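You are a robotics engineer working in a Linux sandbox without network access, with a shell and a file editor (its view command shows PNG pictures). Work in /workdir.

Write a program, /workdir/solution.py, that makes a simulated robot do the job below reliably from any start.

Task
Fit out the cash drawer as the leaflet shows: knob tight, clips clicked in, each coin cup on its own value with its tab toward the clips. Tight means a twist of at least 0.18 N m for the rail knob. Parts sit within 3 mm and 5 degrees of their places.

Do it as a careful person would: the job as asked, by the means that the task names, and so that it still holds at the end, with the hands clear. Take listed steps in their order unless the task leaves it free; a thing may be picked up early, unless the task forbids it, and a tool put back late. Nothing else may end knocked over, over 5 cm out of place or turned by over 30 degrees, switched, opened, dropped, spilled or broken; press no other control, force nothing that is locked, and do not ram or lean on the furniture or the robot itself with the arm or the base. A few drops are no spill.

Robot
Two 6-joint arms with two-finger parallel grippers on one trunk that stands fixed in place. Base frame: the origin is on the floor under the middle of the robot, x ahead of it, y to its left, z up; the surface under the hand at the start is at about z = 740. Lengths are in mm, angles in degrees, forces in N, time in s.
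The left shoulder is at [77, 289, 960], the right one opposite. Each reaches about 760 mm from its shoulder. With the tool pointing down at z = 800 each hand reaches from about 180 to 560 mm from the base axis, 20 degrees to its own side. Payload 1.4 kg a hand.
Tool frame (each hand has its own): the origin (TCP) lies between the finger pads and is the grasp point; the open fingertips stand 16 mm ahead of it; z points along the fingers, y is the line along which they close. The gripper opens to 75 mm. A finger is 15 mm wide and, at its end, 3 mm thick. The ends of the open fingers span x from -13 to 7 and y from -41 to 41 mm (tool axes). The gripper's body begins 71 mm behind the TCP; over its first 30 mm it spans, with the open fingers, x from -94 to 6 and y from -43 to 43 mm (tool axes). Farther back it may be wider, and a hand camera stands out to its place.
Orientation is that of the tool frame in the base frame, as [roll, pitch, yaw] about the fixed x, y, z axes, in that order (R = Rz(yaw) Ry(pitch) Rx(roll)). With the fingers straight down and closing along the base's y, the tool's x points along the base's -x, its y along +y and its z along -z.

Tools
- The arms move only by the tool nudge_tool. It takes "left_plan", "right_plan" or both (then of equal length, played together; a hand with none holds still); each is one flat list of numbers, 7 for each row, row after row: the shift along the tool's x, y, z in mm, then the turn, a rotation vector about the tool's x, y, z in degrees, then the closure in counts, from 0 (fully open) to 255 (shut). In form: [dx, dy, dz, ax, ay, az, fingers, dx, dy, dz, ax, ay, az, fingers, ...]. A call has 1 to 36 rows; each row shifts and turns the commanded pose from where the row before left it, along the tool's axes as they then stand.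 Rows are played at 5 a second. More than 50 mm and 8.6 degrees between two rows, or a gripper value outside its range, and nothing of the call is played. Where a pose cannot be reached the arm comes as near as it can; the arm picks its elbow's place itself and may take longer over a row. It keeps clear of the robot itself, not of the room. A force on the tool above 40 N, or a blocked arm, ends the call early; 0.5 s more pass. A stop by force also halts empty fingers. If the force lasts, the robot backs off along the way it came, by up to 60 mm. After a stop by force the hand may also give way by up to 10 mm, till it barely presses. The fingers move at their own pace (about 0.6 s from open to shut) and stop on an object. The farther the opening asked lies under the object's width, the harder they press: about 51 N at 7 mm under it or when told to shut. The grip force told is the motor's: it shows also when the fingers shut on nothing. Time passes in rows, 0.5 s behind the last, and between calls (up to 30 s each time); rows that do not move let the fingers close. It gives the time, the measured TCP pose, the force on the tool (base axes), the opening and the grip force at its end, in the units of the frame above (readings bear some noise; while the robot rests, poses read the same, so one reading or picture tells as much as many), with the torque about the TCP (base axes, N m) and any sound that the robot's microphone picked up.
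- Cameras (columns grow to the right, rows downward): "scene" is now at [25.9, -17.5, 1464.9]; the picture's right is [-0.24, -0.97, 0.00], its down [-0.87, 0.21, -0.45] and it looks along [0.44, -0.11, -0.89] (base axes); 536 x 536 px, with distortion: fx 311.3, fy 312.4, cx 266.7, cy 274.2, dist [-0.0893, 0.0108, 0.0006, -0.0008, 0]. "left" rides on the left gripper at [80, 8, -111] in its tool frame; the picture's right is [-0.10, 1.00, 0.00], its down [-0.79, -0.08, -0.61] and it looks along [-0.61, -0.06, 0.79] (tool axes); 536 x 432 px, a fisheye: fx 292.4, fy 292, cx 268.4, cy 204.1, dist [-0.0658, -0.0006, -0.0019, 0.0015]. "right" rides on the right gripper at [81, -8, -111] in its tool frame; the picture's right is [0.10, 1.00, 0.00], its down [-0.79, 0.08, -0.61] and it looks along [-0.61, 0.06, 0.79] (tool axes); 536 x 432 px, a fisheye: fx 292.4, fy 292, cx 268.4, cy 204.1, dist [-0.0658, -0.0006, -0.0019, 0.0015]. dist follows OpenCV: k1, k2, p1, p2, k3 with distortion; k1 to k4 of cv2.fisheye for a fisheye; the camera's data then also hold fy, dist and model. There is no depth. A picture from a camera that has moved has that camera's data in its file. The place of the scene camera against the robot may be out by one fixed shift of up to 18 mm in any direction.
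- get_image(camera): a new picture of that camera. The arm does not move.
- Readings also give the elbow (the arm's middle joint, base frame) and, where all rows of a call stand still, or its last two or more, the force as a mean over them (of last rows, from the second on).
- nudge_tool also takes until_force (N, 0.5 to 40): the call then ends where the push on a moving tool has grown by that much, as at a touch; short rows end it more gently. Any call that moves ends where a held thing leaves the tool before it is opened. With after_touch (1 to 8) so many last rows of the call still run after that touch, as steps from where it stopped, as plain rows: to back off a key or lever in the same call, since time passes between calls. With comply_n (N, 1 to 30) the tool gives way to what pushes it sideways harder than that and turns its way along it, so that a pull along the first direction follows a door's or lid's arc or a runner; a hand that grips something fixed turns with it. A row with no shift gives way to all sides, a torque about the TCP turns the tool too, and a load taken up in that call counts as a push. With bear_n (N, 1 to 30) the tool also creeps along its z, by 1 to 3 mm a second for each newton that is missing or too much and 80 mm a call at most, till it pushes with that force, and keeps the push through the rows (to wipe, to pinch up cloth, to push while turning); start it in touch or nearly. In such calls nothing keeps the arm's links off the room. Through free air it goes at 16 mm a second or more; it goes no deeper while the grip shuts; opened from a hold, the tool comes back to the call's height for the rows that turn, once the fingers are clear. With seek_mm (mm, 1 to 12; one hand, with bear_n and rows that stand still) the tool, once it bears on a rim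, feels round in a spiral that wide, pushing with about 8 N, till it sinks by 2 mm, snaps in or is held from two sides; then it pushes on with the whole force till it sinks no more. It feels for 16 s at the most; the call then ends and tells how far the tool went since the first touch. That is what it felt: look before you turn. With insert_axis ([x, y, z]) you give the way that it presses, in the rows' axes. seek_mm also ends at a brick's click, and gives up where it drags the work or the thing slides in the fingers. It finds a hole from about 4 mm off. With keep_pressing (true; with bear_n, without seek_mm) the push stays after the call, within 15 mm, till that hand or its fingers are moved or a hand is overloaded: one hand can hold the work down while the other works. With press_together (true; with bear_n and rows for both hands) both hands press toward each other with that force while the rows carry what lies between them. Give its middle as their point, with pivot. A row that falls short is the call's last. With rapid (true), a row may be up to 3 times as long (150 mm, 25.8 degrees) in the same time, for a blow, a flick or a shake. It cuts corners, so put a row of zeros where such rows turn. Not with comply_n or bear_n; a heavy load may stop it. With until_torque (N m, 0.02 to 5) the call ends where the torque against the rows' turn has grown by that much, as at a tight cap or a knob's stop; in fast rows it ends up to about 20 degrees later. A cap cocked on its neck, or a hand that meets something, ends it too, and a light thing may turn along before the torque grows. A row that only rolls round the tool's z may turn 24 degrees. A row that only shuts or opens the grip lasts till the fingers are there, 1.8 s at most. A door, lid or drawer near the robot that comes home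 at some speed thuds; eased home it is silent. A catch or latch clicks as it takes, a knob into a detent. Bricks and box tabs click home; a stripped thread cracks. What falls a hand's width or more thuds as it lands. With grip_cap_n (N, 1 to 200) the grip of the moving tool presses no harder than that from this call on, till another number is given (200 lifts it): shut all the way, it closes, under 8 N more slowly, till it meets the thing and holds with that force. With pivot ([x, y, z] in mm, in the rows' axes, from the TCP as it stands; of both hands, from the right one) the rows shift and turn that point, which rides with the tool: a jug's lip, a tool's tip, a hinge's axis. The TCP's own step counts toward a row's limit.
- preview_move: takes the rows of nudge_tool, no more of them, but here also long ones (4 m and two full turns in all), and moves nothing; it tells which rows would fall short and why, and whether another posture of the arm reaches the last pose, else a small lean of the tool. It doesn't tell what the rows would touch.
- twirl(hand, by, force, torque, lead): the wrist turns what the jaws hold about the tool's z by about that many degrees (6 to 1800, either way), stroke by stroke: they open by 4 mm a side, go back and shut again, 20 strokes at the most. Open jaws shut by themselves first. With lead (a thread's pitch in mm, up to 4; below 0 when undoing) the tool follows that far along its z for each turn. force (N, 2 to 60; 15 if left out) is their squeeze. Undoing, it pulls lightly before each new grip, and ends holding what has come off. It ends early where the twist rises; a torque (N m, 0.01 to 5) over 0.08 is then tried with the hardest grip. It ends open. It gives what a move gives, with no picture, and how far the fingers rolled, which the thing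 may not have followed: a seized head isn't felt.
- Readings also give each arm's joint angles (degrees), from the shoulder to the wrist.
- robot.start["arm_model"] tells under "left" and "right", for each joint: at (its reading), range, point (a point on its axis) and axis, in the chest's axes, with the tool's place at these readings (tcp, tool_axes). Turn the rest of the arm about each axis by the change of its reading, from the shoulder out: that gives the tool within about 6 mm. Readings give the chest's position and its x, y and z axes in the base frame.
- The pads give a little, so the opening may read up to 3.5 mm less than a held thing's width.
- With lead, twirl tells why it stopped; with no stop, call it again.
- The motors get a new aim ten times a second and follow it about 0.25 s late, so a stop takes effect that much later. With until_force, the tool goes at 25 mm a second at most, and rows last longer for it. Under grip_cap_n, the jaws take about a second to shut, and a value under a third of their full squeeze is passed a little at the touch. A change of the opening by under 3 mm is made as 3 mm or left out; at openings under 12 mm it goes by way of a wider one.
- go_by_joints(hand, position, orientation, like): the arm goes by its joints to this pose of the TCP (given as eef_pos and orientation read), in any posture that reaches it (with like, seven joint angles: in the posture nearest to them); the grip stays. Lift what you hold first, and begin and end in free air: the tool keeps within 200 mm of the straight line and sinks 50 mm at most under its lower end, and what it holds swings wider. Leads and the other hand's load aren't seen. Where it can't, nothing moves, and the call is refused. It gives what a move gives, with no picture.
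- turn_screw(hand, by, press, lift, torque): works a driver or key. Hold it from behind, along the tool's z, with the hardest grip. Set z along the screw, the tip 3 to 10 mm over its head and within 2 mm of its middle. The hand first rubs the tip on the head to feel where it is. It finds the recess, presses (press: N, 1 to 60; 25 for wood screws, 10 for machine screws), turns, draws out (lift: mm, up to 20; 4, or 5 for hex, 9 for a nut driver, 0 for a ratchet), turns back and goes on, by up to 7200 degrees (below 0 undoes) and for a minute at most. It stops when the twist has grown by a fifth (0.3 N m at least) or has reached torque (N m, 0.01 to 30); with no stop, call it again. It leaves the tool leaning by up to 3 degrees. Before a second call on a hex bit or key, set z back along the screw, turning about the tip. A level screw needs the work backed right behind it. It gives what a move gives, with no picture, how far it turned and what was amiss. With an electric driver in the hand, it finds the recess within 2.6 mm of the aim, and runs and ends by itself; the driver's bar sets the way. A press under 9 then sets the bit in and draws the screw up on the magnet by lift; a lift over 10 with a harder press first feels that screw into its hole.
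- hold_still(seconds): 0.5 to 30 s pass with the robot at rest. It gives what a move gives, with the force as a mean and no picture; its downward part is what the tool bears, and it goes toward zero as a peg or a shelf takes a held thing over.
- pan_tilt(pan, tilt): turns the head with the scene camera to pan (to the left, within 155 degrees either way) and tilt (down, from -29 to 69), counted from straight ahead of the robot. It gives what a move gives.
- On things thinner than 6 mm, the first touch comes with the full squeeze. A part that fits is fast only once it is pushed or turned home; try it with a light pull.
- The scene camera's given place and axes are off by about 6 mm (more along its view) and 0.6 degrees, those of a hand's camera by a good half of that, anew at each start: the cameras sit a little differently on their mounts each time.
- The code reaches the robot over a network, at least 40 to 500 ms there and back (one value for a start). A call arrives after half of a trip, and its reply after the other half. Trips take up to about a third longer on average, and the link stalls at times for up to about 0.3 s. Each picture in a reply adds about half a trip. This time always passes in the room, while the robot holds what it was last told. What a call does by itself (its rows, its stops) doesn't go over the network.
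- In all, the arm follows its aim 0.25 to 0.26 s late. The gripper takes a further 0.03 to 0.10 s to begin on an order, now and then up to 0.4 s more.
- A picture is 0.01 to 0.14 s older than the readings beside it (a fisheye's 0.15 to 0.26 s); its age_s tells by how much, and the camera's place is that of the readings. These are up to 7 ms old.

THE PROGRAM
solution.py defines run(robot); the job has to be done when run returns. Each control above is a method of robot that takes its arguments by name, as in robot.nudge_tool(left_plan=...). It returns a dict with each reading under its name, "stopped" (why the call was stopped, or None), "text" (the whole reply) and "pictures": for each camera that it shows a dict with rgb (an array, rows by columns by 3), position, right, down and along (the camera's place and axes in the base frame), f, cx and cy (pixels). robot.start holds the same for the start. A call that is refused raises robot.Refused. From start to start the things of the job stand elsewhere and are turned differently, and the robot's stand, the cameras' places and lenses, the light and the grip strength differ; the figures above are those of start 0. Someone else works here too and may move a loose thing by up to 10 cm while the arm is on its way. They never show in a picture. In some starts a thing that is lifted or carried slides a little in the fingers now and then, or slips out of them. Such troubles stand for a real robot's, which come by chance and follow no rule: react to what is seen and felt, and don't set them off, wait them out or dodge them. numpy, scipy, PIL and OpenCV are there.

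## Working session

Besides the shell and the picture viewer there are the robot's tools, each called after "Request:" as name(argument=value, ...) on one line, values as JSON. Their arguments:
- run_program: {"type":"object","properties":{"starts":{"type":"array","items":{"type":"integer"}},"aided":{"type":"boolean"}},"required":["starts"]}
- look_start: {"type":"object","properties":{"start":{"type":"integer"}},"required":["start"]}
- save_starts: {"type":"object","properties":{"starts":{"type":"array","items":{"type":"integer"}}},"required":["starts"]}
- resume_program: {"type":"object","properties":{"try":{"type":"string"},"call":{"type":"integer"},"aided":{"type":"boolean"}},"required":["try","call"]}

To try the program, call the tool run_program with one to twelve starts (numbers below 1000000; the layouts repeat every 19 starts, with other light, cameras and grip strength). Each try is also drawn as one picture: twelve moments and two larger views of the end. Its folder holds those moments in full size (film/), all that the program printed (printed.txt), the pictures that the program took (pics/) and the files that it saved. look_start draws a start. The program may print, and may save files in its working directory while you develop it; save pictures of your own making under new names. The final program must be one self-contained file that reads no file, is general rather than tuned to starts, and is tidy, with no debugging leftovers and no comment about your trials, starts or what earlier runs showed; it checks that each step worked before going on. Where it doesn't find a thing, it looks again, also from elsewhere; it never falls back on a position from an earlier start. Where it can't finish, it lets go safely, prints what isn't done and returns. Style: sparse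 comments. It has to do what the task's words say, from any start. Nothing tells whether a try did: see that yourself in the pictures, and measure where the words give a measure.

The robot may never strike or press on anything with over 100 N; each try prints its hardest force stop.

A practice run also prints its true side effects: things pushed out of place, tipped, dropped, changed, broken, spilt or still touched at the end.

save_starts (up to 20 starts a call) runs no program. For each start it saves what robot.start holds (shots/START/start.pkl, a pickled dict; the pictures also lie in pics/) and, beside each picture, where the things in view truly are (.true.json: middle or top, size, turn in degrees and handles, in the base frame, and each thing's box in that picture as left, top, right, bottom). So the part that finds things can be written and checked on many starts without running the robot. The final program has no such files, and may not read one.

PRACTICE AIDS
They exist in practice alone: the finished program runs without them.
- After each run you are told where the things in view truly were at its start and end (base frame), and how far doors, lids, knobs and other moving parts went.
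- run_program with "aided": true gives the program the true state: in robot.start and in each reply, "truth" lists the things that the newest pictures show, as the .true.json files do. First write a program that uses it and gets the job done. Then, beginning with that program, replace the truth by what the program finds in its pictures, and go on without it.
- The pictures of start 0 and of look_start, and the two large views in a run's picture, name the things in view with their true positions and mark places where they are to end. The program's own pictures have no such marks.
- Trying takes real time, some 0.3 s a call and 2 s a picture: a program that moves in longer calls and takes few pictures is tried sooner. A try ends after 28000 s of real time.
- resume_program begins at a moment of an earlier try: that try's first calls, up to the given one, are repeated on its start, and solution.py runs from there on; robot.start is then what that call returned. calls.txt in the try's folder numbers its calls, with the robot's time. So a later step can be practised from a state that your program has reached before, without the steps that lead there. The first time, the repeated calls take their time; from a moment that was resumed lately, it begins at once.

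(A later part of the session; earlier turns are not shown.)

```bash
cd /workdir; cat dev/v0.py dev/k2.py
```

```text
PAINTS = {
    "room": (110, 100, 90), "table": (205, 175, 120), "mat": (122, 142, 163), "wood": (165, 130, 78),
    "drawer": (62, 62, 66), "hole": (22, 24, 28), "front": (195, 195, 190), "print": (205, 205, 200),
    "divider": (160, 163, 170), "steel": (135, 135, 135), "clip": (62, 112, 195), "knob": (190, 38, 42),
    "hand": (62, 62, 62), "paper": (215, 210, 205),
    "white": (215, 215, 215), "grey": (125, 127, 132), "red": (175, 32, 40), "blue": (40, 75, 160),
    "orange": (205, 105, 35), "green": (30, 115, 50), "yellow": (205, 180, 35), "purple": (100, 55, 165),
}
PAINT = {name: i for i, name in enumerate(PAINTS)}
COLOURS = np.array(list(PAINTS.values()), float)
CREASE, ROUND, PRINTED, UNSEEN = range(4)


class Model:
    """Convex solids and printed outlines, with the edges that a picture of them shows."""

    def __init__(self):
        self.solids, self.lines = [], []

    def loft(self, lower, upper, paint, edges=True):
        a, b = np.array(lower, float), np.array(upper, float)
        a2, b2 = np.roll(a, -1, 0), np.roll(b, -1, 0)
        middle = (a.mean(0) + b.mean(0)) / 2
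        normals = np.vstack([np.cross(b2 - a, b - a2), np.cross(a, a2).sum(0), np.cross(b, b2).sum(0)])
        points = np.vstack([(a + a2 + b + b2) / 4, a.mean(0), b.mean(0)])
        normals /= np.linalg.norm(normals, axis=1, keepdims=True)
        normals *= np.sign(((points - middle) * normals).sum(1))[:, None]
        self.solids.append((np.c_[normals, (normals * points).sum(1)], np.vstack([a, b]), PAINT[paint]))
        if edges:
            for i in range(len(a)):
                for p, q, other in ((a[i], a2[i], -2), (b[i], b2[i], -1), (a[i], b[i], (i - 1) % len(a))):
                    kind = ROUND if normals[i] @ normals[other] > 0.7 else CREASE
                    self.lines.append([*p, *q, *normals[i], *normals[other], kind, 0])
        return self

    def prism(self, corners, z0, z1, paint, edges=True):
        return self.loft([(x, y, z0) for x, y in corners], [(x, y, z1) for x, y in corners], paint, edges)

    def box(self, x0, x1, y0, y1, z0, z1, paint, edges=True):
        return self.prism([(x0, y0), (x1, y0), (x1, y1), (x0, y1)], z0, z1, paint, edges)

    def rod(self, a, b, radius, paint, sides=12):
        axis = unit(np.subtract(b, a))
        u = unit(np.cross(axis, X if abs(axis[0]) < 0.8 else Y))
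        t = np.arange(sides)[:, None] * 2 * np.pi / sides
        ring = (np.cos(t) * u + np.sin(t) * np.cross(axis, u)) * (1 + 3.3 / sides ** 2)
        return self.loft(a + radius * ring, b + radius * ring, paint)

    def outline(self, points, normal, paint):
        """A patch of paint on a face; its corners run anticlockwise, seen from outside."""
        points = np.array(points, float)
        for p, q in zip(points, np.roll(points, -1, 0)):
            self.lines.append([*p, *q, *normal, *np.cross(normal, unit(q - p)), PRINTED, PAINT[paint]])
        return self

    def done(self, step=3.0):
        self.planes = [s[0].astype(np.float32) for s in self.solids]
        self.paints = np.array([s[2] for s in self.solids])
        self.lo = np.array([s[1].min(0) for s in self.solids])
        self.hi = np.array([s[1].max(0) for s in self.solids])
        self.corners = np.vstack([s[1] for s in self.solids])
        self.middle = (self.lo.min(0) + self.hi.max(0)) / 2
        self.radius = np.linalg.norm(self.corners - self.middle, axis=1).max()
        self.lines = L = np.array(self.lines, float).reshape(-1, 14)
        counts = np.maximum(1, np.ceil(np.linalg.norm(L[:, 3:6] - L[:, :3], axis=1) / 12)).astype(int)
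        self.piece = np.repeat(np.arange(len(L)), counts)
        self.span = 1.0 / counts[self.piece]
        self.begin = (np.arange(len(self.piece)) - np.repeat(np.cumsum(counts) - counts, counts)) * self.span
        counts = np.ceil(np.linalg.norm(L[:, 3:6] - L[:, :3], axis=1) / step).astype(int) * (L[:, 12] != PRINTED)
        along = self.along(np.repeat(np.arange(len(L)), counts), np.concatenate([np.arange(n) / max(n, 1) for n in counts]))
        points = np.vstack([self.corners, along])
        self.points = points[np.unique(np.round(points / (0.5 * step)), axis=0, return_index=True)[1]]
        self.faces, self.firsts = np.vstack(self.planes), np.cumsum([0] + [len(p) for p in self.planes[:-1]])
        self.bounds = self.lo.min(0), self.hi.max(0)
        return self

    def distance(self, P, upto):
        """About the least distance of the points from the solids, at most upto."""
        P = P[((P > self.bounds[0] - upto) & (P < self.bounds[1] + upto)).all(1)].astype(np.float32)
        if not len(P):
            return upto
        return min(upto, float(np.maximum.reduceat(self.faces[:, :3] @ P.T - self.faces[:, 3:], self.firsts).min()))

    def along(self, line, t):
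        return self.lines[line, :3] + t[:, None] * (self.lines[line, 3:6] - self.lines[line, :3])

    def cast(self, origin, rays):
        """Distance, paint and normal of the first surface that each ray meets."""
        depth, paint, normal = np.full(len(rays), np.inf), np.zeros(len(rays), int), np.zeros((len(rays), 3))
        to_middle = self.middle - origin
        near = np.flatnonzero(to_middle @ to_middle - np.maximum(rays @ to_middle, 0) ** 2 < self.radius ** 2)
        if not len(near):
            return depth, paint, normal
        d = rays[near].astype(np.float32)
        step = 1 / np.where(np.abs(d) < 1e-7, 1e-7, d)
        enter, leave = np.float32(0), np.float32(np.inf)
        for k in range(3):
            t0 = np.outer((self.lo[:, k] - origin[k]).astype(np.float32), step[:, k])
            t1 = np.outer((self.hi[:, k] - origin[k]).astype(np.float32), step[:, k])
            enter, leave = np.maximum(enter, np.minimum(t0, t1)), np.minimum(leave, np.maximum(t0, t1))
        met = enter <= leave
        for s in np.flatnonzero(met.any(1)):
            i = np.flatnonzero(met[s])
            planes = self.planes[s]
            rate = d[i] @ planes[:, :3].T
            t = (planes[:, 3] - planes[:, :3] @ origin) / np.where(np.abs(rate) < 1e-7, 1e-7, rate)
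            entries = np.where(rate <= -1e-7, t, -np.inf)
            face, first = entries.argmax(1), entries.max(1)
            hit = (first <= np.where(rate > -1e-7, t, np.inf).min(1)) & (first > 0) & (first < depth[near[i]])
            j = near[i[hit]]
            depth[j], paint[j], normal[j] = first[hit], self.paints[s], planes[face[hit], :3]
        return depth, paint, normal


def cast(bodies, origin, rays):
    """bodies: (model, pose) pairs."""
    depth, paint, normal = np.full(len(rays), 1e6), np.zeros(len(rays), int), np.zeros((len(rays), 3))
    for model, T in bodies:
        d, p, n = model.cast(apply(inv(T), origin), rays @ T[:3, :3])
        nearer = d < depth
        depth[nearer], paint[nearer], normal[nearer] = d[nearer], p[nearer], n[nearer] @ T[:3, :3].T
    return depth, paint, normal


def clearance(bodies, others, upto=8.0):
    """About the least distance between two sets of bodies, at most upto; below 0 they overlap."""
    for model, T in bodies:
        middle = apply(T, model.middle)
        for other, U in others:
            local = (middle - U[:3, 3]) @ U[:3, :3]
            outside = np.maximum(np.maximum(other.lo - local, local - other.hi), 0)
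            if (outside ** 2).sum(1).min() < (model.radius + upto) ** 2:
                M = inv(U) @ T
                upto = other.distance(apply(M, model.points), upto)
                upto = model.distance(apply(inv(M), other.points), upto)
                if upto < -1:
                    return upto
    return upto


class Edges:
    """Sample points on the edges of some bodies that a view shows, with the change of colour expected there."""

    def __init__(self, view, bodies, others, spacing=6.0, margin=4.0, most=900):
        eye, parts = view.T[:3, 3], []
        for index, (model, T) in enumerate(bodies):
            local = apply(inv(T), eye)
            L = model.lines[model.piece]
            sight = model.along(model.piece, model.begin + model.span / 2) - local
            far = np.linalg.norm(sight, axis=1)
            front1, front2 = (sight * L[:, 6:9]).sum(1) < 0, (sight * L[:, 9:12]).sum(1) < 0
            kind = L[:, 12]
            seen = np.where(kind == CREASE, front1 | front2, np.where(kind == ROUND, front1 != front2, front1))
            seen &= (kind != PRINTED) | ((sight * L[:, 6:9]).sum(1) < -0.25 * far)
            length = np.linalg.norm(np.cross(L[:, 3:6] - L[:, :3], sight), axis=1) * model.span / far ** 2 * view.f[0]
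            counts = (np.minimum(length, 80) / spacing + (np.arange(len(L)) * 0.618) % 1).astype(int) * seen
            k = np.repeat(np.arange(len(L)), counts)
            t = (np.arange(len(k)) - np.repeat(np.cumsum(counts) - counts, counts) + 0.5) / counts[k]
            line, t = model.piece[k], model.begin[k] + t * model.span[k]
            along = L[k, 3:6] - L[k, :3]
            reach = np.minimum(length[k] / model.span[k] / 3, spacing / 3)
            parts.append(np.c_[apply(T, model.along(line, t)), along @ T[:3, :3].T, L[k, 9:12] @ T[:3, :3].T,
                               L[k, 12:14], reach, line, t, np.full(len(k), index)])
        S = np.vstack(parts)
        S = S[view.inside(view.project(S[:, :3]), 5) & ((S[:, :3] - eye) @ view.T[:3, 2] > 10)]
        if len(S) > 3 * most:
            S = S[np.linspace(0, len(S) - 1, 3 * most).astype(int)]
        P, n = S[:, :3], len(S)
        far = np.linalg.norm(P - eye, axis=1)
        sight = (P - eye) / far[:, None]
        across = np.cross(sight, S[:, 3:6])
        across /= np.linalg.norm(across, axis=1, keepdims=True) + 1e-9
        printed = S[:, 9] == PRINTED
        across[printed & ((across * S[:, 6:9]).sum(1) < 0)] *= -1

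        def probe(among, offsets):
            rays = np.vstack([sight + across * np.reshape(o, (-1, 1)) for o in offsets])
            found = cast(among, eye, rays / np.linalg.norm(rays, axis=1, keepdims=True))
            return [f.reshape(len(offsets), n, *f.shape[1:]) for f in found]

        depth, paint, normal = probe(list(bodies) + list(others), (-0.12 / far, 0.12 / far))
        keep = (depth.min(0) > far - 1.5) & (depth.min(0) < far + 1.5)
        if others and margin:
            beside, its_paint, _ = probe(others, (-margin / view.f[0], margin / view.f[0]))
            keep &= (beside > far - np.where(its_paint == PAINT["hand"], 3, 15)).all(0)
        paint[1, printed] = S[printed, 10]
        alike, level = paint[0] == paint[1], (normal[0] * normal[1]).sum(1) > 0.75
        keep &= ~(alike & level & (np.abs(depth[0] - depth[1]) < 4))
        colour = COLOURS[paint] * (0.72 + 0.28 * normal[..., 2:])
        change = colour[1] - colour[0]
        size = np.linalg.norm(change, axis=1)
        vague = np.isin(paint, (PAINT["room"], PAINT["steel"])).any(0)
        signed = ~vague & np.where(alike, np.abs(normal[0, :, 2] - normal[1, :, 2]) > 0.6, size > 55)
        weight = np.where(alike, np.where(level, 0.3, 0.6), np.where(signed, 1.0, 0.6))
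        keep = np.flatnonzero(keep)
        if len(keep) > most:
            keep = keep[np.linspace(0, len(keep) - 1, most).astype(int)]
        self.view, self.P, self.count = view, P[keep], len(keep)
        self.uv = view.project(self.P)
        tangent = view.project(self.P + 0.01 * S[keep, 3:6]) - self.uv
        self.tangent = tangent / (np.linalg.norm(tangent, axis=1, keepdims=True) + 1e-12)
        self.normal = self.tangent[:, ::-1] * (1, -1)
        self.normal *= np.sign(((view.project(self.P + across[keep]) - self.uv) * self.normal).sum(1))[:, None]
        self.change = (change / (size[:, None] + 1e-9))[keep]
        self.signed, self.weight, self.reach = signed[keep], weight[keep], S[keep, 11]
        self.paint, self.line, self.t, self.body = paint[:, keep], S[keep, 12].astype(int), S[keep, 13], S[keep, 14]
        self.half = np.where(alike, 2.5, 5.0)[keep]

    def strength(self, slope, pick=slice(None)):
        """slope: change of colour across each edge, samples by trials by 3. Gives a response from 0 to 1."""
        toward = np.einsum("nsc,nc->ns", slope, self.change[pick].astype(np.float32))
        size = np.sqrt(np.einsum("nsc,nsc->ns", slope, slope))
        return np.where(self.signed[pick, None], np.maximum(toward * 1.3 - 0.3 * size, 0), size * 0.8)

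    def find(self, reach):
        """Offsets and strengths of up to three edges in the picture on each sample's normal."""
        s = np.arange(-reach - 2.5, reach + 2.6, 0.5)
        line = self.uv[:, None] + self.normal[:, None] * s[None, :, None]
        profile = 0
        for k in (-1, -0.33, 0.33, 1):
            at = (line + (self.tangent * self.reach[:, None] * k)[:, None]).astype(np.float32)
            profile = profile + cv2.remap(self.view.smooth, at, None, cv2.INTER_LINEAR, borderMode=cv2.BORDER_REPLICATE)
        x = np.arange(-4, 5) * 0.5
        kernel = x * np.exp(-x * x / (2 * 0.7 ** 2))
        r = self.strength(cv2.filter2D(profile, -1, (kernel / (kernel @ x) / 4)[None].astype(np.float32)))[:, 4:-4]
        left, mid, right = r[:, :-2], r[:, 1:-1], r[:, 2:]
        offset = s[5:-5] + 0.25 * (left - right) / np.minimum(left - 2 * mid + right, -1e-6)
        mid = np.where((mid > left) & (mid >= right), np.maximum(mid - 1.0, 0), 0)
        best = np.argsort(-mid, 1)[:, :3]
        mid = np.take_along_axis(mid, best, 1)
        return np.take_along_axis(offset, best, 1), mid ** 2 / (mid ** 2 + self.half[:, None] ** 2)

    def motion(self, pivot):
        """Pixel shift of each sample for a shift (mm) and a turn (degrees) of the bodies about the pivot."""
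        J = np.stack([self.view.project(self.P + 0.1 * e) - self.uv for e in np.eye(3)], -1) / 0.1
        return np.concatenate([J, np.cross((self.P - pivot)[:, None], J) * (math.pi / 180)], -1)


def twist(x, pivot):
    R = rot(x[3:])
    return pose(pivot - R @ pivot + x[:3], R)


def spread(shift, turn):
    """Root of the covariance for independent shifts and turns."""
    return np.diag(np.r_[np.broadcast_to(shift, 3), np.broadcast_to(turn, 3)].astype(float))


class Fit:
    """Moves bodies as one till their edges lie on those of the views. scenes: (view, other bodies) pairs."""

    def __init__(self, scenes, bodies, pivot, root, search=True, starts=3, spacing=6.0, margin=4.0):
        self.scenes, self.bodies, self.pivot, self.root = scenes, bodies, np.array(pivot, float), root
        self.spacing, self.margin = spacing, margin
        zero = np.zeros(root.shape[1])
        trials = self.search(zero, starts) if search else [zero]
        if len(trials) > 1:
            trials = [self.refine(z, (5,), 300) for z in trials]
            trials = [max(trials, key=lambda t: t[1] - 0.002 * t[0] @ t[0])[0]]
        self.z, self.support = self.refine(trials[0], (4, 2.5), 900)
        self.move = twist(root @ self.z, self.pivot)
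        self.T = self.move @ bodies[0][1]

    def edges(self, z, most):
        M = twist(self.root @ z, self.pivot)
        bodies = [(model, M @ T) for model, T in self.bodies]
        found = [Edges(view, bodies, others, self.spacing, self.margin, most) for view, others in self.scenes]
        return [e for e in found if e.count], self.pivot + self.root[:3] @ z

    def search(self, z, starts):
        edges, pivot = self.edges(z, 260)
        if not edges:
            return [z]
        motions = [(e.motion(pivot) @ self.root).astype(np.float32) for e in edges]
        J = np.concatenate([np.einsum("nij,ni->nj", m, e.normal) for m, e in zip(motions, edges)])
        _, gain, axes = np.linalg.svd(J / math.sqrt(len(J)), full_matrices=False)
        if gain[0] < 1.0:
            return [z]
        step = 2.0
        while np.prod(2 * np.floor(2.6 * gain / step + 0.3) + 1) > 9000:
            step *= 1.1
        ticks = [np.arange(-int(2.6 * g / step + 0.3), int(2.6 * g / step + 0.3) + 1) * step / max(g, 1e-6) for g in gain]
        grid = np.stack(np.meshgrid(*ticks), -1).reshape(-1, len(gain))
        grid = grid[(grid ** 2).sum(1) < 11]

        def score(trials, blur):
            total = 0
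            for e, m in zip(edges, motions):
                at = (e.uv[:, None] + (m @ (trials @ axes).T).transpose(0, 2, 1)).astype(np.float32)
                gx, gy = (cv2.remap(g, at, None, cv2.INTER_NEAREST) for g in e.view.slopes(blur))
                n = e.normal.astype(np.float32)[:, None, None]
                r = e.strength(gx * n[..., 0] + gy * n[..., 1]) * (blur / 1.2)
                total = total + e.weight @ (r / (r + 2 * e.half[:, None]))
            return total / sum(e.weight.sum() for e in edges) - 0.002 * (trials ** 2).sum(1)

        def distinct(trials, scores, apart, count):
            chosen = []
            for i in np.argsort(-scores)[:400]:
                if len(chosen) < count and all(np.linalg.norm((trials[i] - c) * gain) > apart for c in chosen):
                    chosen.append(trials[i])
            return np.array(chosen)

        best = distinct(grid, score(grid, min(4, max(1, round(step * 0.6)))), 1.5 * step, 4 * starts)
        random = np.random.default_rng(0)
        for size in (0.6 * step, 0.3 * step):
            trials = best[:, None] + random.normal(size=(len(best), 80, len(gain))) * np.minimum(size / (gain + 1e-6), 0.8)
            trials[:, 0] = best
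            scores = score(trials.reshape(-1, len(gain)), min(3, max(1, round(size)))).reshape(len(best), -1)
            best, scores = trials[np.arange(len(best)), scores.argmax(1)], scores.max(1)
        good = scores > scores.max() - 0.06
        return list(distinct(best[good], scores[good], 3.0, starts) @ axes)

    def refine(self, z, reaches, most):
        support, self.seen, self.used = 0.0, 0, []
        self.information = np.eye(len(z))
        for reach in reaches:
            edges, pivot = self.edges(z, most)
            if sum(e.count for e in edges) < 6:
                break
            J = np.concatenate([np.einsum("nij,ni->nj", e.motion(pivot), e.normal) for e in edges]) @ self.root
            offset, strength = (np.concatenate(a) for a in zip(*(e.find(reach) for e in edges)))
            weight = np.concatenate([e.weight for e in edges])
            dz = np.zeros(len(z))
            for width in np.geomspace(reach / 2, 0.8, 7):
                miss = offset - (J @ dz)[:, None]
                like = strength * np.exp(-miss ** 2 / (2 * width ** 2))
                pick = like.argmax(1)[:, None]
                w = like.max(1) * weight
                JW = J.T * w / max(1.0, width) ** 2
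                self.information = JW @ J + np.eye(len(z))
                dz = np.linalg.solve(self.information, JW @ np.take_along_axis(offset, pick, 1)[:, 0] - z)
            z = z + dz
            support, self.seen, self.used, self.liked = w.sum() / weight.sum(), len(w), edges, like.max(1)
        return z, support

    def tempered(self, count):
        """The result and its information if the samples are worth only so many independent ones."""
        share, one = min(1.0, count / max(self.seen, 1)), np.eye(len(self.z))
        information = one + share * (self.information - one)
        return np.linalg.solve(information, share * self.information @ self.z), information


class Posture:
    """Kalman filter for where a hand truly is in the station's frame, given its joint readings.

    State: joint offsets (6), sag of the pitch joints (3), shift and turn of the arm's foot (6),
    of the tool (6), and a rest that holds only near the present pose (6)."""

    SPREAD = np.repeat((0.9, 3.0, 0.3, 11.0, 0.8, 1.2, 0.3, 0.7, 0.15), 3)

    def __init__(self, side, station):
        self.side, self.frame, self.foot = side, inv(station), np.array([60.0, 300.0 * side, 960.0])
        self.state, self.cov, self.last = np.zeros(27), np.diag(self.SPREAD ** 2), None
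        self.state[6:9], self.state[13] = (0.3, 0.5, 1.0), -1.0
        self.settle()

    def settle(self):
        self.base, self.tool = self.frame @ twist(self.state[9:15], self.foot), twist(self.state[15:21], np.zeros(3))
        self.from_base, self.from_tool = inv(self.base), inv(self.tool)
        self.rest_turn = rot(self.state[24:27])

    def bend(self, q, T):
        a, b, c = np.radians((q[..., 0], q[..., 1], q[..., 1] + q[..., 2] - 90))
        weight = T[..., :2, 3] - 110 * T[..., :2, 2] - self.foot[:2]
        lever = weight[..., 0] * np.cos(a) + weight[..., 1] * np.sin(a) - 20
        forearm = lever - UPPER * np.sin(b)
        hand = forearm - FORE * np.cos(c) - FORE_RISE * np.sin(c)
        bend = self.state[:6] + 0 * q
        bend[..., 1:4] += self.state[6:9] * np.stack([lever, forearm, hand], -1) / 300
        return bend

    def true(self, q):
        T = self.base @ forward(self.side, q + self.bend(q, forward(self.side, q))) @ self.tool
        return pose(T[:3, 3] + self.state[21:24], self.rest_turn @ T[:3, :3])

    def joints(self, W):
        """Joint readings at which the hand is truly at W, one pose or an array of them."""
        W = shifted(W, -self.state[21:24])
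        W[..., :3, :3] = self.rest_turn.T @ W[..., :3, :3]
        T = self.from_base @ W @ self.from_tool
        q = inverse(self.side, T)
        return q - self.bend(q, T)

    def foresee(self, q):
        """The hand's pose at q, its change with the state, and the root of its covariance."""
        if self.last is not None:
            keep = math.exp(-np.abs(q - self.last).sum() / 60)
            self.state[21:] *= keep
            self.cov[21:] *= keep
            self.cov[:, 21:] *= keep
            self.cov[21:, 21:] += np.diag(self.SPREAD[21:] ** 2 * (1.05 - keep ** 2))
        self.last, state, H = q, self.state, []
        for step in np.vstack([np.eye(27) * 0.01, np.zeros(27)]):
            self.state = state + step
            self.settle()
            H.append(self.true(q))
        W = H.pop()
        self.H = np.array([np.r_[T[:3, 3] - W[:3, 3], rotvec(T[:3, :3] @ W[:3, :3].T)] for T in H]).T / 0.01
        self.root = np.linalg.cholesky(self.H @ self.cov @ self.H.T)
        return W

    def learn(self, z, information):
        """z: the hand's error in units of the root; information: its inverse covariance, the prior's included."""
        gain = self.cov @ self.H.T @ np.linalg.inv(self.root).T
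        self.state = self.state + gain @ z
        self.cov = self.cov - gain @ (np.eye(6) - np.linalg.inv(information)) @ gain.T
        self.settle()

    def doubt(self, shift, turn):
        """Allows for a station that may have slid."""
        self.cov[9:15, 9:15] += np.diag((shift, shift, 0.2, 0.02, 0.02, turn)) ** 2
```

```bash
cd /workdir; cat dev/m0.py dev/m1.py
```

```text
# The station's frame lies on the mat under the drawer, with x toward the clips and y to the left.
TABLE, FLOOR, LEDGE, RAIL_TOP, RAIL_X, STUD_TOP = -14.0, 4.3, 43.3, 53.3, 114.5, 63.1
MAT = (-162.5, 162.5, -427.5, 421.0)
COLUMNS = (112.5, 37.5, -37.5, -112.5)
HOLDER_SOCKETS = (212, 256, 300, 344)
CUP_ROWS = ((-52.3, ("white", "grey", "red", "blue")), (-103.4, ("orange", "green", "yellow", "purple")))


def circle(x, y, z, r):
    return [(x + r * math.cos(a), y + r * math.sin(a), z) for a in np.arange(12) * math.pi / 6]


def square(x, y, z, r):
    return [(x - r, y - r, z), (x + r, y - r, z), (x + r, y + r, z), (x - r, y + r, z)]


def make_board():
    m = Model().box(-230, 480, -720, 720, -40, TABLE, "table", False)
    m.box(*MAT, -1, 0, "mat").box(*MAT, TABLE, -1, "wood", False)
    for s in (1, -1):
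        m.box(-10.7, 10.7, s * 154.6, s * 162.6, 0, 7.3, "wood")
        for x, out in ((-136.3, -1), (132.7, 1)):
            m.box(x, x + 8 * out, s * 132.8, s * 162.6, 0, 7.3, "wood")
            m.box(x, x - 21.8 * out, s * 154.6, s * 162.6, 0, 7.3, "wood")
        m.box(s * 70, s * 80, 382, 418, 0, 8, "wood")
        for y in (215, 255, 295):
            for x in (-129.7, -39.5):
                m.box(x - 5.7, x + 5.7, y + s * 2.5, y + s * 8.8, 0, 10.5, "wood")
    m.box(-144.3, -136.3, -10.7, 10.7, 0, 7.3, "wood").box(123.5, 147.5, 196, 360, 0, 47, "wood")
    for y in HOLDER_SOCKETS:
        m.outline(square(135.5, y, 47, 5.9), Z, "hole")
    return m.done()


def make_drawer():
    m = Model().box(-128, 131.9, -153.8, 153.8, 0, FLOOR, "drawer").box(-135.5, -128, -153.4, 153.4, 0, 45.1, "front")
    m.box(-27.7, -25.1, -150.1, 150.1, FLOOR, 37.3, "drawer").box(104.2, 131.9, -150.1, 150.1, FLOOR, LEDGE, "drawer")
    m.box(-78.9, -76.9, -150.1, 150.1, FLOOR, 11.1, "drawer")
    for s in (1, -1):
        m.box(-128, 131.9, s * 150.1, s * 153.8, FLOOR, LEDGE, "drawer")
        for y0, y1 in ((2.7, 72.3), (77.7, 150.1)):
            m.box(-25.1, -19, s * y0, s * y1, FLOOR, 37.3, "drawer").box(98.2, 104.2, s * y0, s * y1, FLOOR, LEDGE, "drawer")
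        m.rod((RAIL_X, s * 141, LEDGE), (RAIL_X, s * 141, 51.8), 2.3, "steel")
    for y in (-75, 0, 75):
        m.box(-128, -27.7, y - 1, y + 1, FLOOR, 11.1, "drawer")
    m.rod((RAIL_X, 0, LEDGE), (RAIL_X, 0, STUD_TOP), 3, "steel")
    for row, x in zip(LABELS, (0.3, -52.2, -103.3)):
        for text, y in zip(row, COLUMNS):
            write(m, text, x, y, FLOOR, {3: 15.4, 4: 13.1}.get(len(text), 18.45), "print")
    return m.done()


def make_rail():
    m = Model().box(-149.6, 149.6, -13.9, 13.9, 0, 10, "steel")
    for x in COLUMNS:
        m.outline(square(x, 0, 10, 5.2), Z, "hole").outline(square(x, 0, 0, 5.2)[::-1], -Z, "hole")
    for x in (-140.9, 0, 140.9):
        m.outline(circle(x, 0, 10, 3.4), Z, "hole").outline(circle(x, 0, 0, 3.4)[::-1], -Z, "hole")
    return m.done()


def make_knob():
    m = Model().rod((0, 0, 0), (0, 0, 12.3), 7.8, "knob", 16).rod((0, 0, 12.3), (0, 0, 25.8), 13, "knob", 20)
    return m.outline(circle(0, 0, 25.8, 3), Z, "hole").outline(circle(0, 0, 0, 3)[::-1], -Z, "hole").done()


def make_clip():
    m = Model().box(-10.6, 10.6, -8.45, 8.45, 0.6, 17.4, "clip").box(-4.85, 4.85, -4.85, 4.85, -8, 0.6, "clip")
    for y in (6, -6):
        m.rod((-10.6, y, 10.3), (-26.1, y, 10.3), 0.95, "steel", 8).rod((-26.1, y, 10.3), (-78.3, y, -40), 0.95, "steel", 8)
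    return m.rod((-78.3, -10.4, -40), (-78.3, 10.4, -40), 4.95, "clip").done()


def make_cup(paint):
    def ring(inset, r, z):
        return [(sx * (23.05 - inset - r) + r * math.cos(a), sy * (35.2 - inset - r) + r * math.sin(a), z)
                for k, (sx, sy) in enumerate(((1, 1), (-1, 1), (-1, -1), (1, -1)))
                for a in np.radians(90 * k + np.array([0, 45, 90]))]

    m = Model().loft(ring(3.5, 1.4, 0), ring(3.3, 1.4, 4), paint)
    lower, upper = (ring(1, 3, 0), ring(3.5, 1.4, 0)), (ring(0, 3, 29.5), ring(2.5, 1.4, 29.5))
    for k in range(12):
        m.loft(*([outer[k - 1], outer[k], inner[k], inner[k - 1]] for outer, inner in (lower, upper)), paint)
    return m.box(19.6, 23.15, -15.8, 15.8, 29.5, 51.5, paint).done()


def make_leaflet():
    foot = np.array([(0, -210, 0), (0, 210, 0), (3, 210, 0), (3, -210, 0)], float)
    return Model().loft(foot, foot + (142, 0, 266), "paper").done(10)


FINGER = ((16, -6.5, 5.05, 3.9), (-14, -28.5, 7.55, 7.4), (-52.5, -47.5, 10.75, 19.9), (-62, -58, 11.55, 22))


@functools.cache
def make_hand(gap):
    m = Model()
    for s in (1, -1):
        cuts = [[(x, s * (gap / 2 + y), z) for x, y in ((x0, 0.9), (x1, 0.9), (x1, t), (x0, t))] for z, x0, x1, t in FINGER]
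        for lower, upper in zip(cuts, cuts[1:]):
            m.loft(lower, upper, "hand")
    m.box(-94, 14, -gap / 2 - 26, gap / 2 + 26, -80, -57, "hand", False).box(-94, 8, -54, 54, -105, -70, "hand", False)
    return m.box(-80, -8, -36, 36, -230, -100, "hand", False).done()


def make_finger(side):
    m = Model()
    cuts = [[(x, side * y, z) for x, y in ((x0, 0), (x1, 0), (x1, t), (x0, t))] for z, x0, x1, t in FINGER]
    for lower, upper in zip(cuts, cuts[1:]):
        m.loft(lower, upper, "hand")
    return m.done()


def make_palm():
    """Body, camera and wrist, with some room to spare."""
    m = Model().box(-98, 16, -50, 50, -105, -62, "hand").box(0, 85, -24, 24, -140, -100, "hand")
    m.rod((88, -32, -122), (88, 32, -122), 29, "hand", 8)
    return m.rod((-44, 0, -100), (-44, 0, -215), 56, "hand", 8).done(8)


FINGERS, PALM = (make_finger(1), make_finger(-1)), make_palm()


def hand_at(W, gap):
    return [(FINGERS[0], shifted(W, W[:3, 1] * gap / 2)), (FINGERS[1], shifted(W, -W[:3, 1] * gap / 2)), (PALM, W)]


BOARD, DRAWER, LEAFLET = make_board(), make_drawer(), make_leaflet()
HERE = np.eye(4)


class Part:
    """A kind of loose part: its model, the solids that show its colour, and the ways it can lie."""

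    def __init__(self, kind, model, paint, rests, turns, hulls=None):
        self.kind, self.model, self.paint, self.rests, self.turns = kind, model, paint, rests, turns
        hulls = hulls or [corners for _, corners, its in model.solids if its == PAINT[paint]]
        self.hulls = sorted(hulls, key=lambda corners: -np.ptp(corners, axis=0).prod())
        self.anchor = (self.hulls[0].min(0) + self.hulls[0].max(0)) / 2


def cup_part(paint):
    model = make_cup(paint)
    body = np.vstack([corners for _, corners, _ in model.solids[1:-1]])
    rests = [np.eye(3), ry(90), ry(-90), rx(90), rx(-90), ry(-153)]
    return Part("cup", model, paint, rests, 360, [np.unique(body, axis=0), model.solids[-1][1]])


DIVIDER = Part("divider", Model().box(-64, 64, -1.95, 1.95, 0, 39, "divider").done(), "divider", [np.eye(3), rx(90)], 180)
RAIL = Part("rail", make_rail(), "steel", [np.eye(3), rx(90)], 180)
KNOB = Part("knob", make_knob(), "knob", [np.eye(3), rx(180), rx(90), rx(70)], 360)
CLIP = Part("clip", make_clip(), "clip", [rx(90.7), rx(-90.7), ry(26.5), rx(180)], 360)
CUPS = {paint: cup_part(paint) for _, paints in CUP_ROWS for paint in paints}
HOMES = {DIVIDER: [pose((-85, y, 0)) for y in (215, 255, 295)], RAIL: [pose((0, 400, 8))],
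         CLIP: [pose((135.4, y, 47.7), ry(-2.1)) for y in HOLDER_SOCKETS]}


class Thing:
    """One loose part: where it is believed to be, whether a hand's camera has seen it there, whether it is fitted."""

    def __init__(self, part, name, T=None):
        self.part, self.name, self.T = part, name, T
        self.sure = self.done = False

    @property
    def body(self):
        return self.part.model, self.T

    @property
    def centre(self):
        return apply(self.T, self.part.model.middle)
```

```bash
cd /workdir; cat dev/p0.py dev/glyph.py
```

```text
def plan_view(view, T, z, xs, ys):
    """The picture as it lies on the plane z of the frame T."""
    grid = np.stack(np.meshgrid(xs, ys, indexing="ij") + (np.full((len(xs), len(ys)), z),), -1)
    uv = view.project(apply(T, grid)).astype(np.float32)
    return cv2.remap(view.smooth, uv, None, cv2.INTER_LINEAR, borderMode=cv2.BORDER_REPLICATE)


def find_station(view, height):
    """Fit of the board and the drawer to a picture of the scene camera; height is the mat's, roughly."""
    def features(rgb):
        logs = np.log(np.asarray(rgb, np.float32) + 8)
        return np.stack([np.clip(logs[..., 2] - logs[..., 0], -0.8, 0.6), 0.6 * logs[..., 1]], -1)

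    xs, ys = np.arange(-200, 201, 8.0), np.arange(-470, 471, 8.0)
    x, y = np.meshgrid(xs, ys, indexing="ij")
    paint = np.where((np.abs(x) < MAT[1]) & (y > MAT[2]) & (y < MAT[3]), PAINT["mat"], PAINT["table"])
    paint[(np.abs(x) < 133) & (np.abs(y) < 154)] = PAINT["drawer"]
    pattern, found = features(COLOURS[paint]), []
    for yaw in range(-40, 41, 5):
        T = pose((430, 0, height), rz(yaw))
        picture = features(plan_view(view, T, 0, np.arange(-480, 481, 8.0), np.arange(-790, 791, 8.0)))
        _, score, _, (column, row) = cv2.minMaxLoc(cv2.matchTemplate(picture, pattern, cv2.TM_CCOEFF_NORMED))
        found.append((score, T @ pose((8 * row - 280, 8 * column - 320, 0))))
    fits = []
    for _, T in sorted(found, key=lambda f: -f[0])[:2]:
        for root in (spread((9, 9, 14), (0.7, 0.7, 2.5)), spread((4, 4, 8), 0.6)):
            fit = Fit([(view, [])], [(BOARD, T), (DRAWER, T)], T[:3, 3], root)
            T = fit.T
        fits.append(fit)
    return max(fits, key=lambda f: f.support)


def pixel_grid(view, step):
    return np.stack(np.meshgrid(np.arange(0.0, view.width, step), np.arange(0.0, view.height, step)), -1)


def balance(view, bodies, gain):
    """Gives the view colour-true pictures by the mat's known colour; gain serves if the mat is hardly seen."""
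    uv = pixel_grid(view, 9).reshape(-1, 2)
    uv = uv[view.inside(uv, 8)]
    soft = cv2.GaussianBlur(view.smooth, (0, 0), 0.8)
    on_mat = uv[cast(bodies, view.T[:3, 3], view.rays(uv))[1] == PAINT["mat"]].astype(int)
    colours = soft[on_mat[:, 1], on_mat[:, 0]] + 1
    if len(colours) > 50:
        usual = np.median(colours / colours[:, 1:2], 0)
        colours = colours[np.abs(np.log(colours / colours[:, 1:2] / usual)).max(1) < 0.07]
    if len(colours) > 40:
        gain = COLOURS[PAINT["mat"]] / np.median(colours / colours[:, 1:2], 0) / np.percentile(colours[:, 1], 65)
    logs = np.log(soft * gain.astype(np.float32) + 10)
    red, blue = logs[..., 0] - logs[..., 1], logs[..., 2] - logs[..., 1]
    view.hue, view.chroma = np.degrees(np.arctan2(blue, red)), np.hypot(red, blue)
    view.light = logs[..., 1] - math.log(COLOURS[PAINT["mat"], 1] + 10)
    return gain


# Hue, its tolerance and the least chroma, in the plane of log(red / green) and log(blue / green).
HUES = {"red": (2, 24, 0.32), "knob": (2, 24, 0.32), "purple": (68, 26, 0.3), "blue": (128, 22, 0.38),
        "clip": (130, 22, 0.36), "green": (-147, 35, 0.25), "yellow": (-84, 12, 0.42), "orange": (-44, 15, 0.5)}
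SHADES = {"white": (-0.25, 2.0), "grey": (-1.2, 0.15), "divider": (-0.7, 0.8), "steel": (-0.8, 2.0)}


def likeness(view, paint):
    """From -1 to 1 for each pixel: how much it looks like that paint."""
    if paint in HUES:
        hue, width, least = HUES[paint]
        like = np.minimum((width - np.abs(wrap(view.hue - hue))) / 5, (view.chroma - least) / 0.08)
    else:
        low, high = SHADES[paint]
        along = view.chroma * np.cos(np.radians(view.hue - 130))
        like = np.minimum(np.minimum((0.115 - along) / 0.04, (0.22 - view.chroma) / 0.06),
                          np.minimum(view.light - low, high - view.light) / 0.15)
    return np.clip(like, -1, 1).astype(np.float32)


def find_leaflet(view, others):
    def rim(out):
        side = [(t, s * (210 + out)) for t in np.linspace(0.1, 0.9, 6) for s in (1, -1)]
        foot = [(-out / 300, y) for y in np.linspace(-190, 190, 12)]
        return np.array([(142 * t, y, 266 * t) for t, y in side + foot])

    like, found = likeness(view, "white"), []
    places = np.stack(np.meshgrid(np.arange(170, 400, 6.0), np.arange(-240, 241, 10.0), TABLE), -1).reshape(-1, 1, 3)
    for yaw in range(-24, 25, 3):
        uv = view.project(places + np.vstack([rim(-10), rim(10)]) @ rz(yaw).T).astype(np.float32)
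        scores = cv2.remap(like, uv, None, cv2.INTER_LINEAR) @ np.repeat((1, -1), 24) / 48
        found.append((scores.max(), pose(places[scores.argmax(), 0], rz(yaw))))
    score, T = max(found, key=lambda f: f[0])
    if score > 0.3:
        return Fit([(view, others)], [(LEAFLET, T)], T[:3, 3], spread((4, 5, 0.01), (0.01, 2, 1.5))).T


class Relief:
    """Heights of what loose parts can lie on."""

    def __init__(self, bodies):
        self.heights = np.full((350, 750), TABLE, np.float32)
        solids = [apply(T, corners) for model, T in bodies for _, corners, _ in model.solids]
        for corners in sorted(solids, key=lambda c: c[:, 2].max()):
            hull = cv2.convexHull(np.round((corners[:, 1::-1] + (750, 300)) * 8).astype(np.int32))
            cv2.fillConvexPoly(self.heights, hull, float(corners[:, 2].max()), shift=4)
        self.heights = np.minimum(self.heights, cv2.erode(self.heights, np.ones((2, 2))) + 40)

    def at(self, P):
        cell = np.clip(np.round((P[..., :2] + (300, 750)) / 2).astype(int), 0, (349, 749))
        return self.heights[cell[..., 0], cell[..., 1]]

    def on_ray(self, part, R, origin, ray):
        """Poses, turned by R with the anchor on the ray, that stand on the ground or on what juts from it."""
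        points = (part.model.points[::max(1, len(part.model.points) // 120)] - part.anchor) @ R.T
        low = ((part.model.corners - part.anchor) @ R.T)[:, 2].min()
        levels = np.array([TABLE, 0.0, FLOOR, 11.0, 37.3, LEDGE, RAIL_TOP])
        places = origin + ray * (levels[:, None] - low - origin[2]) / min(ray[2], -0.05)
        sunk = self.at(places[:, None] + points) - (places[:, None] + points)[..., 2]
        stands = (sunk.max(1) > -2) & ((sunk > 5).mean(1) < np.where(levels < 1, 0.3, 0.12))
        return [pose(p - R @ part.anchor, R) for p in places[stands]]


def silhouette(view, part, T, corner, scale, shape):
    mask = np.zeros(shape, np.uint8)
    for hull in part.hulls:
        uv = (view.project(apply(T, hull)) - corner) * scale
        cv2.fillConvexPoly(mask, cv2.convexHull(np.round(np.clip(uv, -3000, 3000) * 16).astype(np.int32)), 1, shift=4)
    return mask


def appearance(view, part, T, others):
    """How well the part's colour fills its outline, how ill its shading suits its faces, and the share in sight."""
    uv = view.project(apply(T, np.vstack(part.hulls)))
    corner, size = uv.min(0), np.minimum(np.ptp(uv, axis=0), 900)
    scale = min(1.0, 60 / size.max())
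    corner, shape = np.round(corner - 6 / scale), tuple((size[::-1] * scale + 12).astype(int))
    inner = silhouette(view, part, T, corner, scale, shape)
    outer = cv2.dilate(inner, np.ones((7, 7))) - cv2.dilate(inner, np.ones((3, 3)))
    rows, columns = np.nonzero(inner + outer)
    uv, own = np.round(np.c_[columns, rows] / scale + corner), inner[rows, columns] > 0
    eye, rays = view.T[:3, 3], view.rays(uv)
    depth, paint, _ = cast(others, eye, rays)
    its, its_paint, normal = cast([(part.model, T)], eye, rays)
    around = ~own
    own &= its_paint == PAINT[part.paint]
    seen = own & view.inside(uv) & (depth > its - 4)
    around &= view.inside(uv) & (paint != PAINT["hand"]) & ~akin(paint, part.paint)
    if seen.sum() < 8:
        return 0.0, 1.0, 0.0
    at = np.clip(uv[:, 1], 0, view.height - 1).astype(int), np.clip(uv[:, 0], 0, view.width - 1).astype(int)
    like = likeness(view, part.paint)[at] / 2 + 0.5
    local = apply(inv(T), eye + rays[seen] * its[seen, None])
    hollow = (part.kind == "cup") & (np.abs(local[:, 0]) < 21) & (np.abs(local[:, 1]) < 33.2) & (local[:, 2] > 3)
    n = normal[seen]
    causes = np.c_[n[:, 2], -1.0 * hollow * (local[:, 2] < 29), n[:, :2], -n[:, :2], np.ones(len(n)), -np.ones(len(n))]
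    light = np.log(view.smooth[at][seen].max(1) + 10)
    blotchy = np.abs(causes @ nnls(causes, light, maxiter=500)[0] - light).mean()
    return float(like[seen].mean() - like[around].sum() / max(outer.sum(), 1)), float(blotchy), seen.sum() / own.sum()


def akin(paints, paint):
    for family in (("red", "knob"), ("blue", "clip"), ("white", "grey", "divider", "steel", "front", "paper", "drawer", "hand")):
        if paint in family:
            return np.isin(paints, [PAINT[name] for name in family])
    return paints == PAINT[paint]


class Sighting:
    """A part fitted to a view from a guess of its pose."""

    def __init__(self, view, part, T, others, root, pivot=None):
        pivot = apply(T, part.model.middle) if pivot is None else pivot
        self.fit = Fit([(view, others)], [(part.model, T)], pivot, root, True, 2, 3.0)
        self.part, self.T = part, self.fit.T
        self.colour, self.blotchy, self.share = appearance(view, part, self.T, others)
        self.score = (self.fit.support + 0.7 * self.colour - self.blotchy) / 1.4
        self.score *= min(1.0, self.fit.seen / 25) * min(1.0, 0.75 + self.share / 2)


def grounded(view, sighting, others, relief):
    """The sighting laid flat on what lies under it, if the picture agrees with that."""
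    part, T = sighting.part, sighting.T
    for home in HOMES.get(part, ()):
        if max(difference(part, T, home)) < 7:
            home = home if T[:3, 0] @ home[:3, 0] > 0 else home @ pose(R=rz(180))
            return Sighting(view, part, home, others, spread((1.5, 1, 0.3), (0.7, 0.5, 1)))
    middle = apply(T, part.model.middle)
    up = max((T[:3, :3] @ rest[2] for rest in part.rests), key=lambda v: v[2])
    if part.kind == "knob" and abs(T[2, 2]) < 0.2:
        up = unit(Z - T[:3, 2] * T[2, 2])
    if up[2] < math.cos(math.radians(9)):
        return sighting
    R = rot(np.degrees(np.cross(up, Z))) @ T[:3, :3]
    eye = view.T[:3, 3]
    flat = relief.on_ray(part, R, eye, unit(middle + R @ (part.anchor - part.model.middle) - eye))
    flat = [Sighting(view, part, U, others, spread((1.5, 1.5, 0.3), (0.3, 0.3, 2))) for U in flat if difference(part, T, U)[0] < 22]
    best = max(flat, key=lambda s: s.score, default=sighting)
    return best if best.score > sighting.score - 0.04 else sighting


def blobs(view, part, others, near=None, within=1e4):
    """Middles of the patches of the part's colour that known things don't account for, largest first."""
    like = likeness(view, part.paint)
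    grid = pixel_grid(view, 3)
    rays = view.rays(grid.reshape(-1, 2))
    eye = view.T[:3, 3]
    depth, paint, _ = cast(others, eye, rays)
    hit = eye + rays * depth[:, None]
    astray = (depth > 2000) | (hit[:, 0] > 340) | (np.abs(hit[:, 1]) > 640) | ~view.inside(grid.reshape(-1, 2))
    astray |= np.isin(paint, (PAINT["hand"], PAINT["paper"]))
    known = akin(paint, part.paint) & ((paint != PAINT["drawer"]) | (part.paint != "white"))

    def spread_out(mask, by):
        mask = cv2.resize(mask.reshape(grid.shape[:2]).astype(np.uint8), None, fx=3, fy=3, interpolation=cv2.INTER_NEAREST)
        return cv2.dilate(np.roll(mask, (-1, -1), (0, 1)), np.ones((by, by)))[:view.height, :view.width] > 0

    like[spread_out(astray | known, 5 if view.fisheye else 3)] = 0
    high = spread_out(hit[:, 2] > 22, 1)
    like[high] = np.maximum(like[high], 0)
    mask = (like > 0.2).astype(np.uint8)
    if part.paint in SHADES:
        mask = cv2.morphologyEx(mask, cv2.MORPH_OPEN, np.ones((5, 5) if view.fisheye else (3, 3)))
    mask = cv2.morphologyEx(mask, cv2.MORPH_CLOSE, np.ones((3, 3)))
    _, _, stats, middles = cv2.connectedComponentsWithStats(mask)
    face = np.prod(np.sort(np.ptp(part.hulls[0], axis=0))[1:])
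    found = []
    for area, uv in zip(stats[1:, 4], middles[1:]):
        spot = view.at_height(uv, 12.0)
        share = area * (np.linalg.norm(spot - eye) / view.f[0]) ** 2 / face
        if share > 0.15 and area > 5 and (near is None or np.linalg.norm(spot[:2] - near[:2]) < within):
            found.append((abs(math.log(share / 1.5)), uv))
    return like, [uv for _, uv in sorted(found, key=lambda f: f[0])]


def guesses(view, part, like, uv, relief, turns):
    """Poses near the pixel uv whose outline best covers the part's colour, best first."""
    eye, ray = view.T[:3, 3], view.rays(uv)
    size = np.linalg.norm(part.model.corners - part.anchor, axis=1).max()
    per_mm = view.f[0] / np.linalg.norm(view.at_height(uv, 25.0) - eye) * 1.15
    scale = min(1.0, (55 if part.kind == "clip" else 36) / (size * per_mm))
    half = int(size * per_mm * scale) + 2
    slip = int(np.ptp(part.hulls[0], axis=0).max() * 0.4 * per_mm * scale) + 1
    origin = uv * scale - half - slip
    patch = cv2.warpAffine(cv2.GaussianBlur(like, (0, 0), 0.4 / scale), np.array([[scale, 0, -origin[0]], [0, scale, -origin[1]]]), (2 * (half + slip) + 1,) * 2)
    found = []
    for R in turns:
        for T in relief.on_ray(part, R, eye, ray):
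            mask = silhouette(view, part, T, uv - half / scale, scale, (2 * half + 1,) * 2).astype(np.float32)
            _, score, _, at = cv2.minMaxLoc(cv2.matchTemplate(patch, mask, cv2.TM_CCORR))
            anchor = apply(T, part.anchor)
            found.append((score, shifted(T, view.at_height(uv + (np.array(at) - slip) / scale, anchor[2]) - anchor)))
    return sorted(found, key=lambda f: -f[0])


def difference(part, A, B):
    """Distance and angle between two poses of a part, leaving out the turns that change nothing."""
    apart = float(np.linalg.norm(apply(A, part.model.middle) - apply(B, part.model.middle)))
    if part.kind == "knob":
        return apart, math.degrees(math.acos(np.clip(A[:3, 2] @ B[:3, 2], -1, 1)))
    if part.turns == 180:
        return apart, math.degrees(math.acos(min(1.0, np.abs((A[:3, :2] * B[:3, :2]).sum(0)).min())))
    return apart, gap_between(A, B)[1]


def detect(view, part, others, relief, near=None, within=1e4, thorough=False):
    """Sightings of the part in a view, one for each patch of its colour, best first."""
    like, spots = blobs(view, part, others, near, within)
    yaws = np.arange(0, part.turns, {"knob": 30, "cup": 15}.get(part.kind, 7.5))
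    found = []
    for uv in spots[:6 if part.kind == "clip" else 3]:
        spot = view.at_height(uv, 12.0)
        taken = [view.project(apply(s.T, hull.mean(0))) for s in found if s.score > 0.6 for hull in part.hulls]
        if any(np.linalg.norm(at - uv) < 10 * view.f[0] / np.linalg.norm(spot - view.T[:3, 3]) for at in taken):
            continue
        leans = [np.eye(3)]
        for axis, edge, out in ((0, MAT[1], Y), (0, MAT[0], -Y), (1, MAT[2], X), (1, MAT[3], -X)):
            if abs(spot[axis] - edge) < {"cup": 50, "clip": 90}.get(part.kind, 0):
                leans.append(rot(out * (19 if part.kind == "cup" else 13)))
        if thorough:
            leans += [rot(rz(a) @ X * b) for a in range(0, 360, 60) for b in (20, 40)]
        lists = []
        for rest in part.rests:
            turns = yaws[:1] if part.kind == "knob" and abs(rest[2, 2]) > 0.9 else yaws
            lists.append(guesses(view, part, like, uv, relief, [lean @ rz(yaw) @ rest for lean in leans for yaw in turns]))
        most, sightings = max([ranked[0][0] for ranked in lists if ranked], default=0), []
        for index, ranked in enumerate(lists):
            usual, tried = index == 0 and part.kind != "clip", []
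            for fill, T in ranked[:40]:
                room = len(tried) < (4 if usual or thorough else 2)
                if room and fill > (0.7 if usual else 0.85) * most and all(max(difference(part, T, U)) > 14 for U in tried):
                    tried.append(T)
                    sighting = Sighting(view, part, T, others, spread((2.5, 2.5, 3), (3.5, 3.5, 5)))
                    sightings.append((sighting.score + 0.05 * usual, sighting))
        if sightings:
            best = Sighting(view, part, max(sightings, key=lambda s: s[0])[1].T, others, spread(2, 2.5))
            found.append(grounded(view, best, others, relief))
    return sorted(found, key=lambda s: -s.score)


# Outlines of the printed values, in hundredths of a figure's height; a second loop is a counter.
GLYPHS = {
    "0": [[30, 100, 16, 94, 7, 80, 4, 62, 4, 37, 8, 19, 15, 7, 28, 0, 44, 0, 56, 5, 66, 20, 70, 37, 70, 63, 66, 82, 57, 95, 45, 100],
          [41, 85, 47, 80, 51, 66, 51, 34, 48, 21, 41, 15, 32, 15, 26, 22, 22, 35, 22, 65, 26, 79, 32, 85]],
    "1": [[33, 99, 10, 83, 10, 72, 33, 82, 33, 16, 9, 16, 9, 1, 73, 1, 73, 16, 52, 16, 52, 99]],
    "2": [[21, 97, 10, 88, 6, 73, 23, 72, 30, 82, 39, 84, 48, 79, 49, 69, 45, 61, 12, 30, 4, 15, 4, 1, 71, 1, 71, 17, 28, 17,
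           34, 26, 62, 52, 69, 65, 69, 80, 60, 95, 48, 100, 31, 100]],
    "5": [[68, 99, 11, 99, 7, 45, 22, 45, 30, 50, 41, 51, 50, 45, 54, 35, 52, 22, 43, 15, 32, 15, 22, 25, 4, 25, 8, 13, 19, 3,
           30, 0, 43, 0, 58, 5, 69, 18, 73, 33, 69, 50, 59, 61, 48, 65, 37, 65, 25, 60, 27, 84, 68, 84]],
    "c": [[32, 77, 18, 71, 9, 59, 5, 46, 5, 29, 11, 13, 20, 4, 32, 0, 47, 0, 62, 6, 70, 15, 72, 26, 55, 27, 47, 15, 37, 14,
           29, 20, 25, 36, 27, 53, 33, 62, 44, 63, 54, 52, 72, 53, 66, 69, 55, 76, 46, 77]],
    ".": [[9, 1, 29, 1, 29, 21, 9, 21]],
}
LABELS = (("5", "10", "20", "50"), ("1c", "2c", "5c", "10c"), ("20c", "50c", "1.00", "2.00"))


def write(model, text, x, y, z, height, paint):
    widths = [39.15 if c == "." else 78.3 for c in text]
    left = -sum(widths) / 2
    for c, width in zip(text, widths):
        for loop in GLYPHS[c]:
            uv = (np.reshape(loop, (-1, 2)) + (left, -50)) * height / 100
            model.outline([(x + v, y - u, z) for u, v in uv], Z, paint)
        left += width
```

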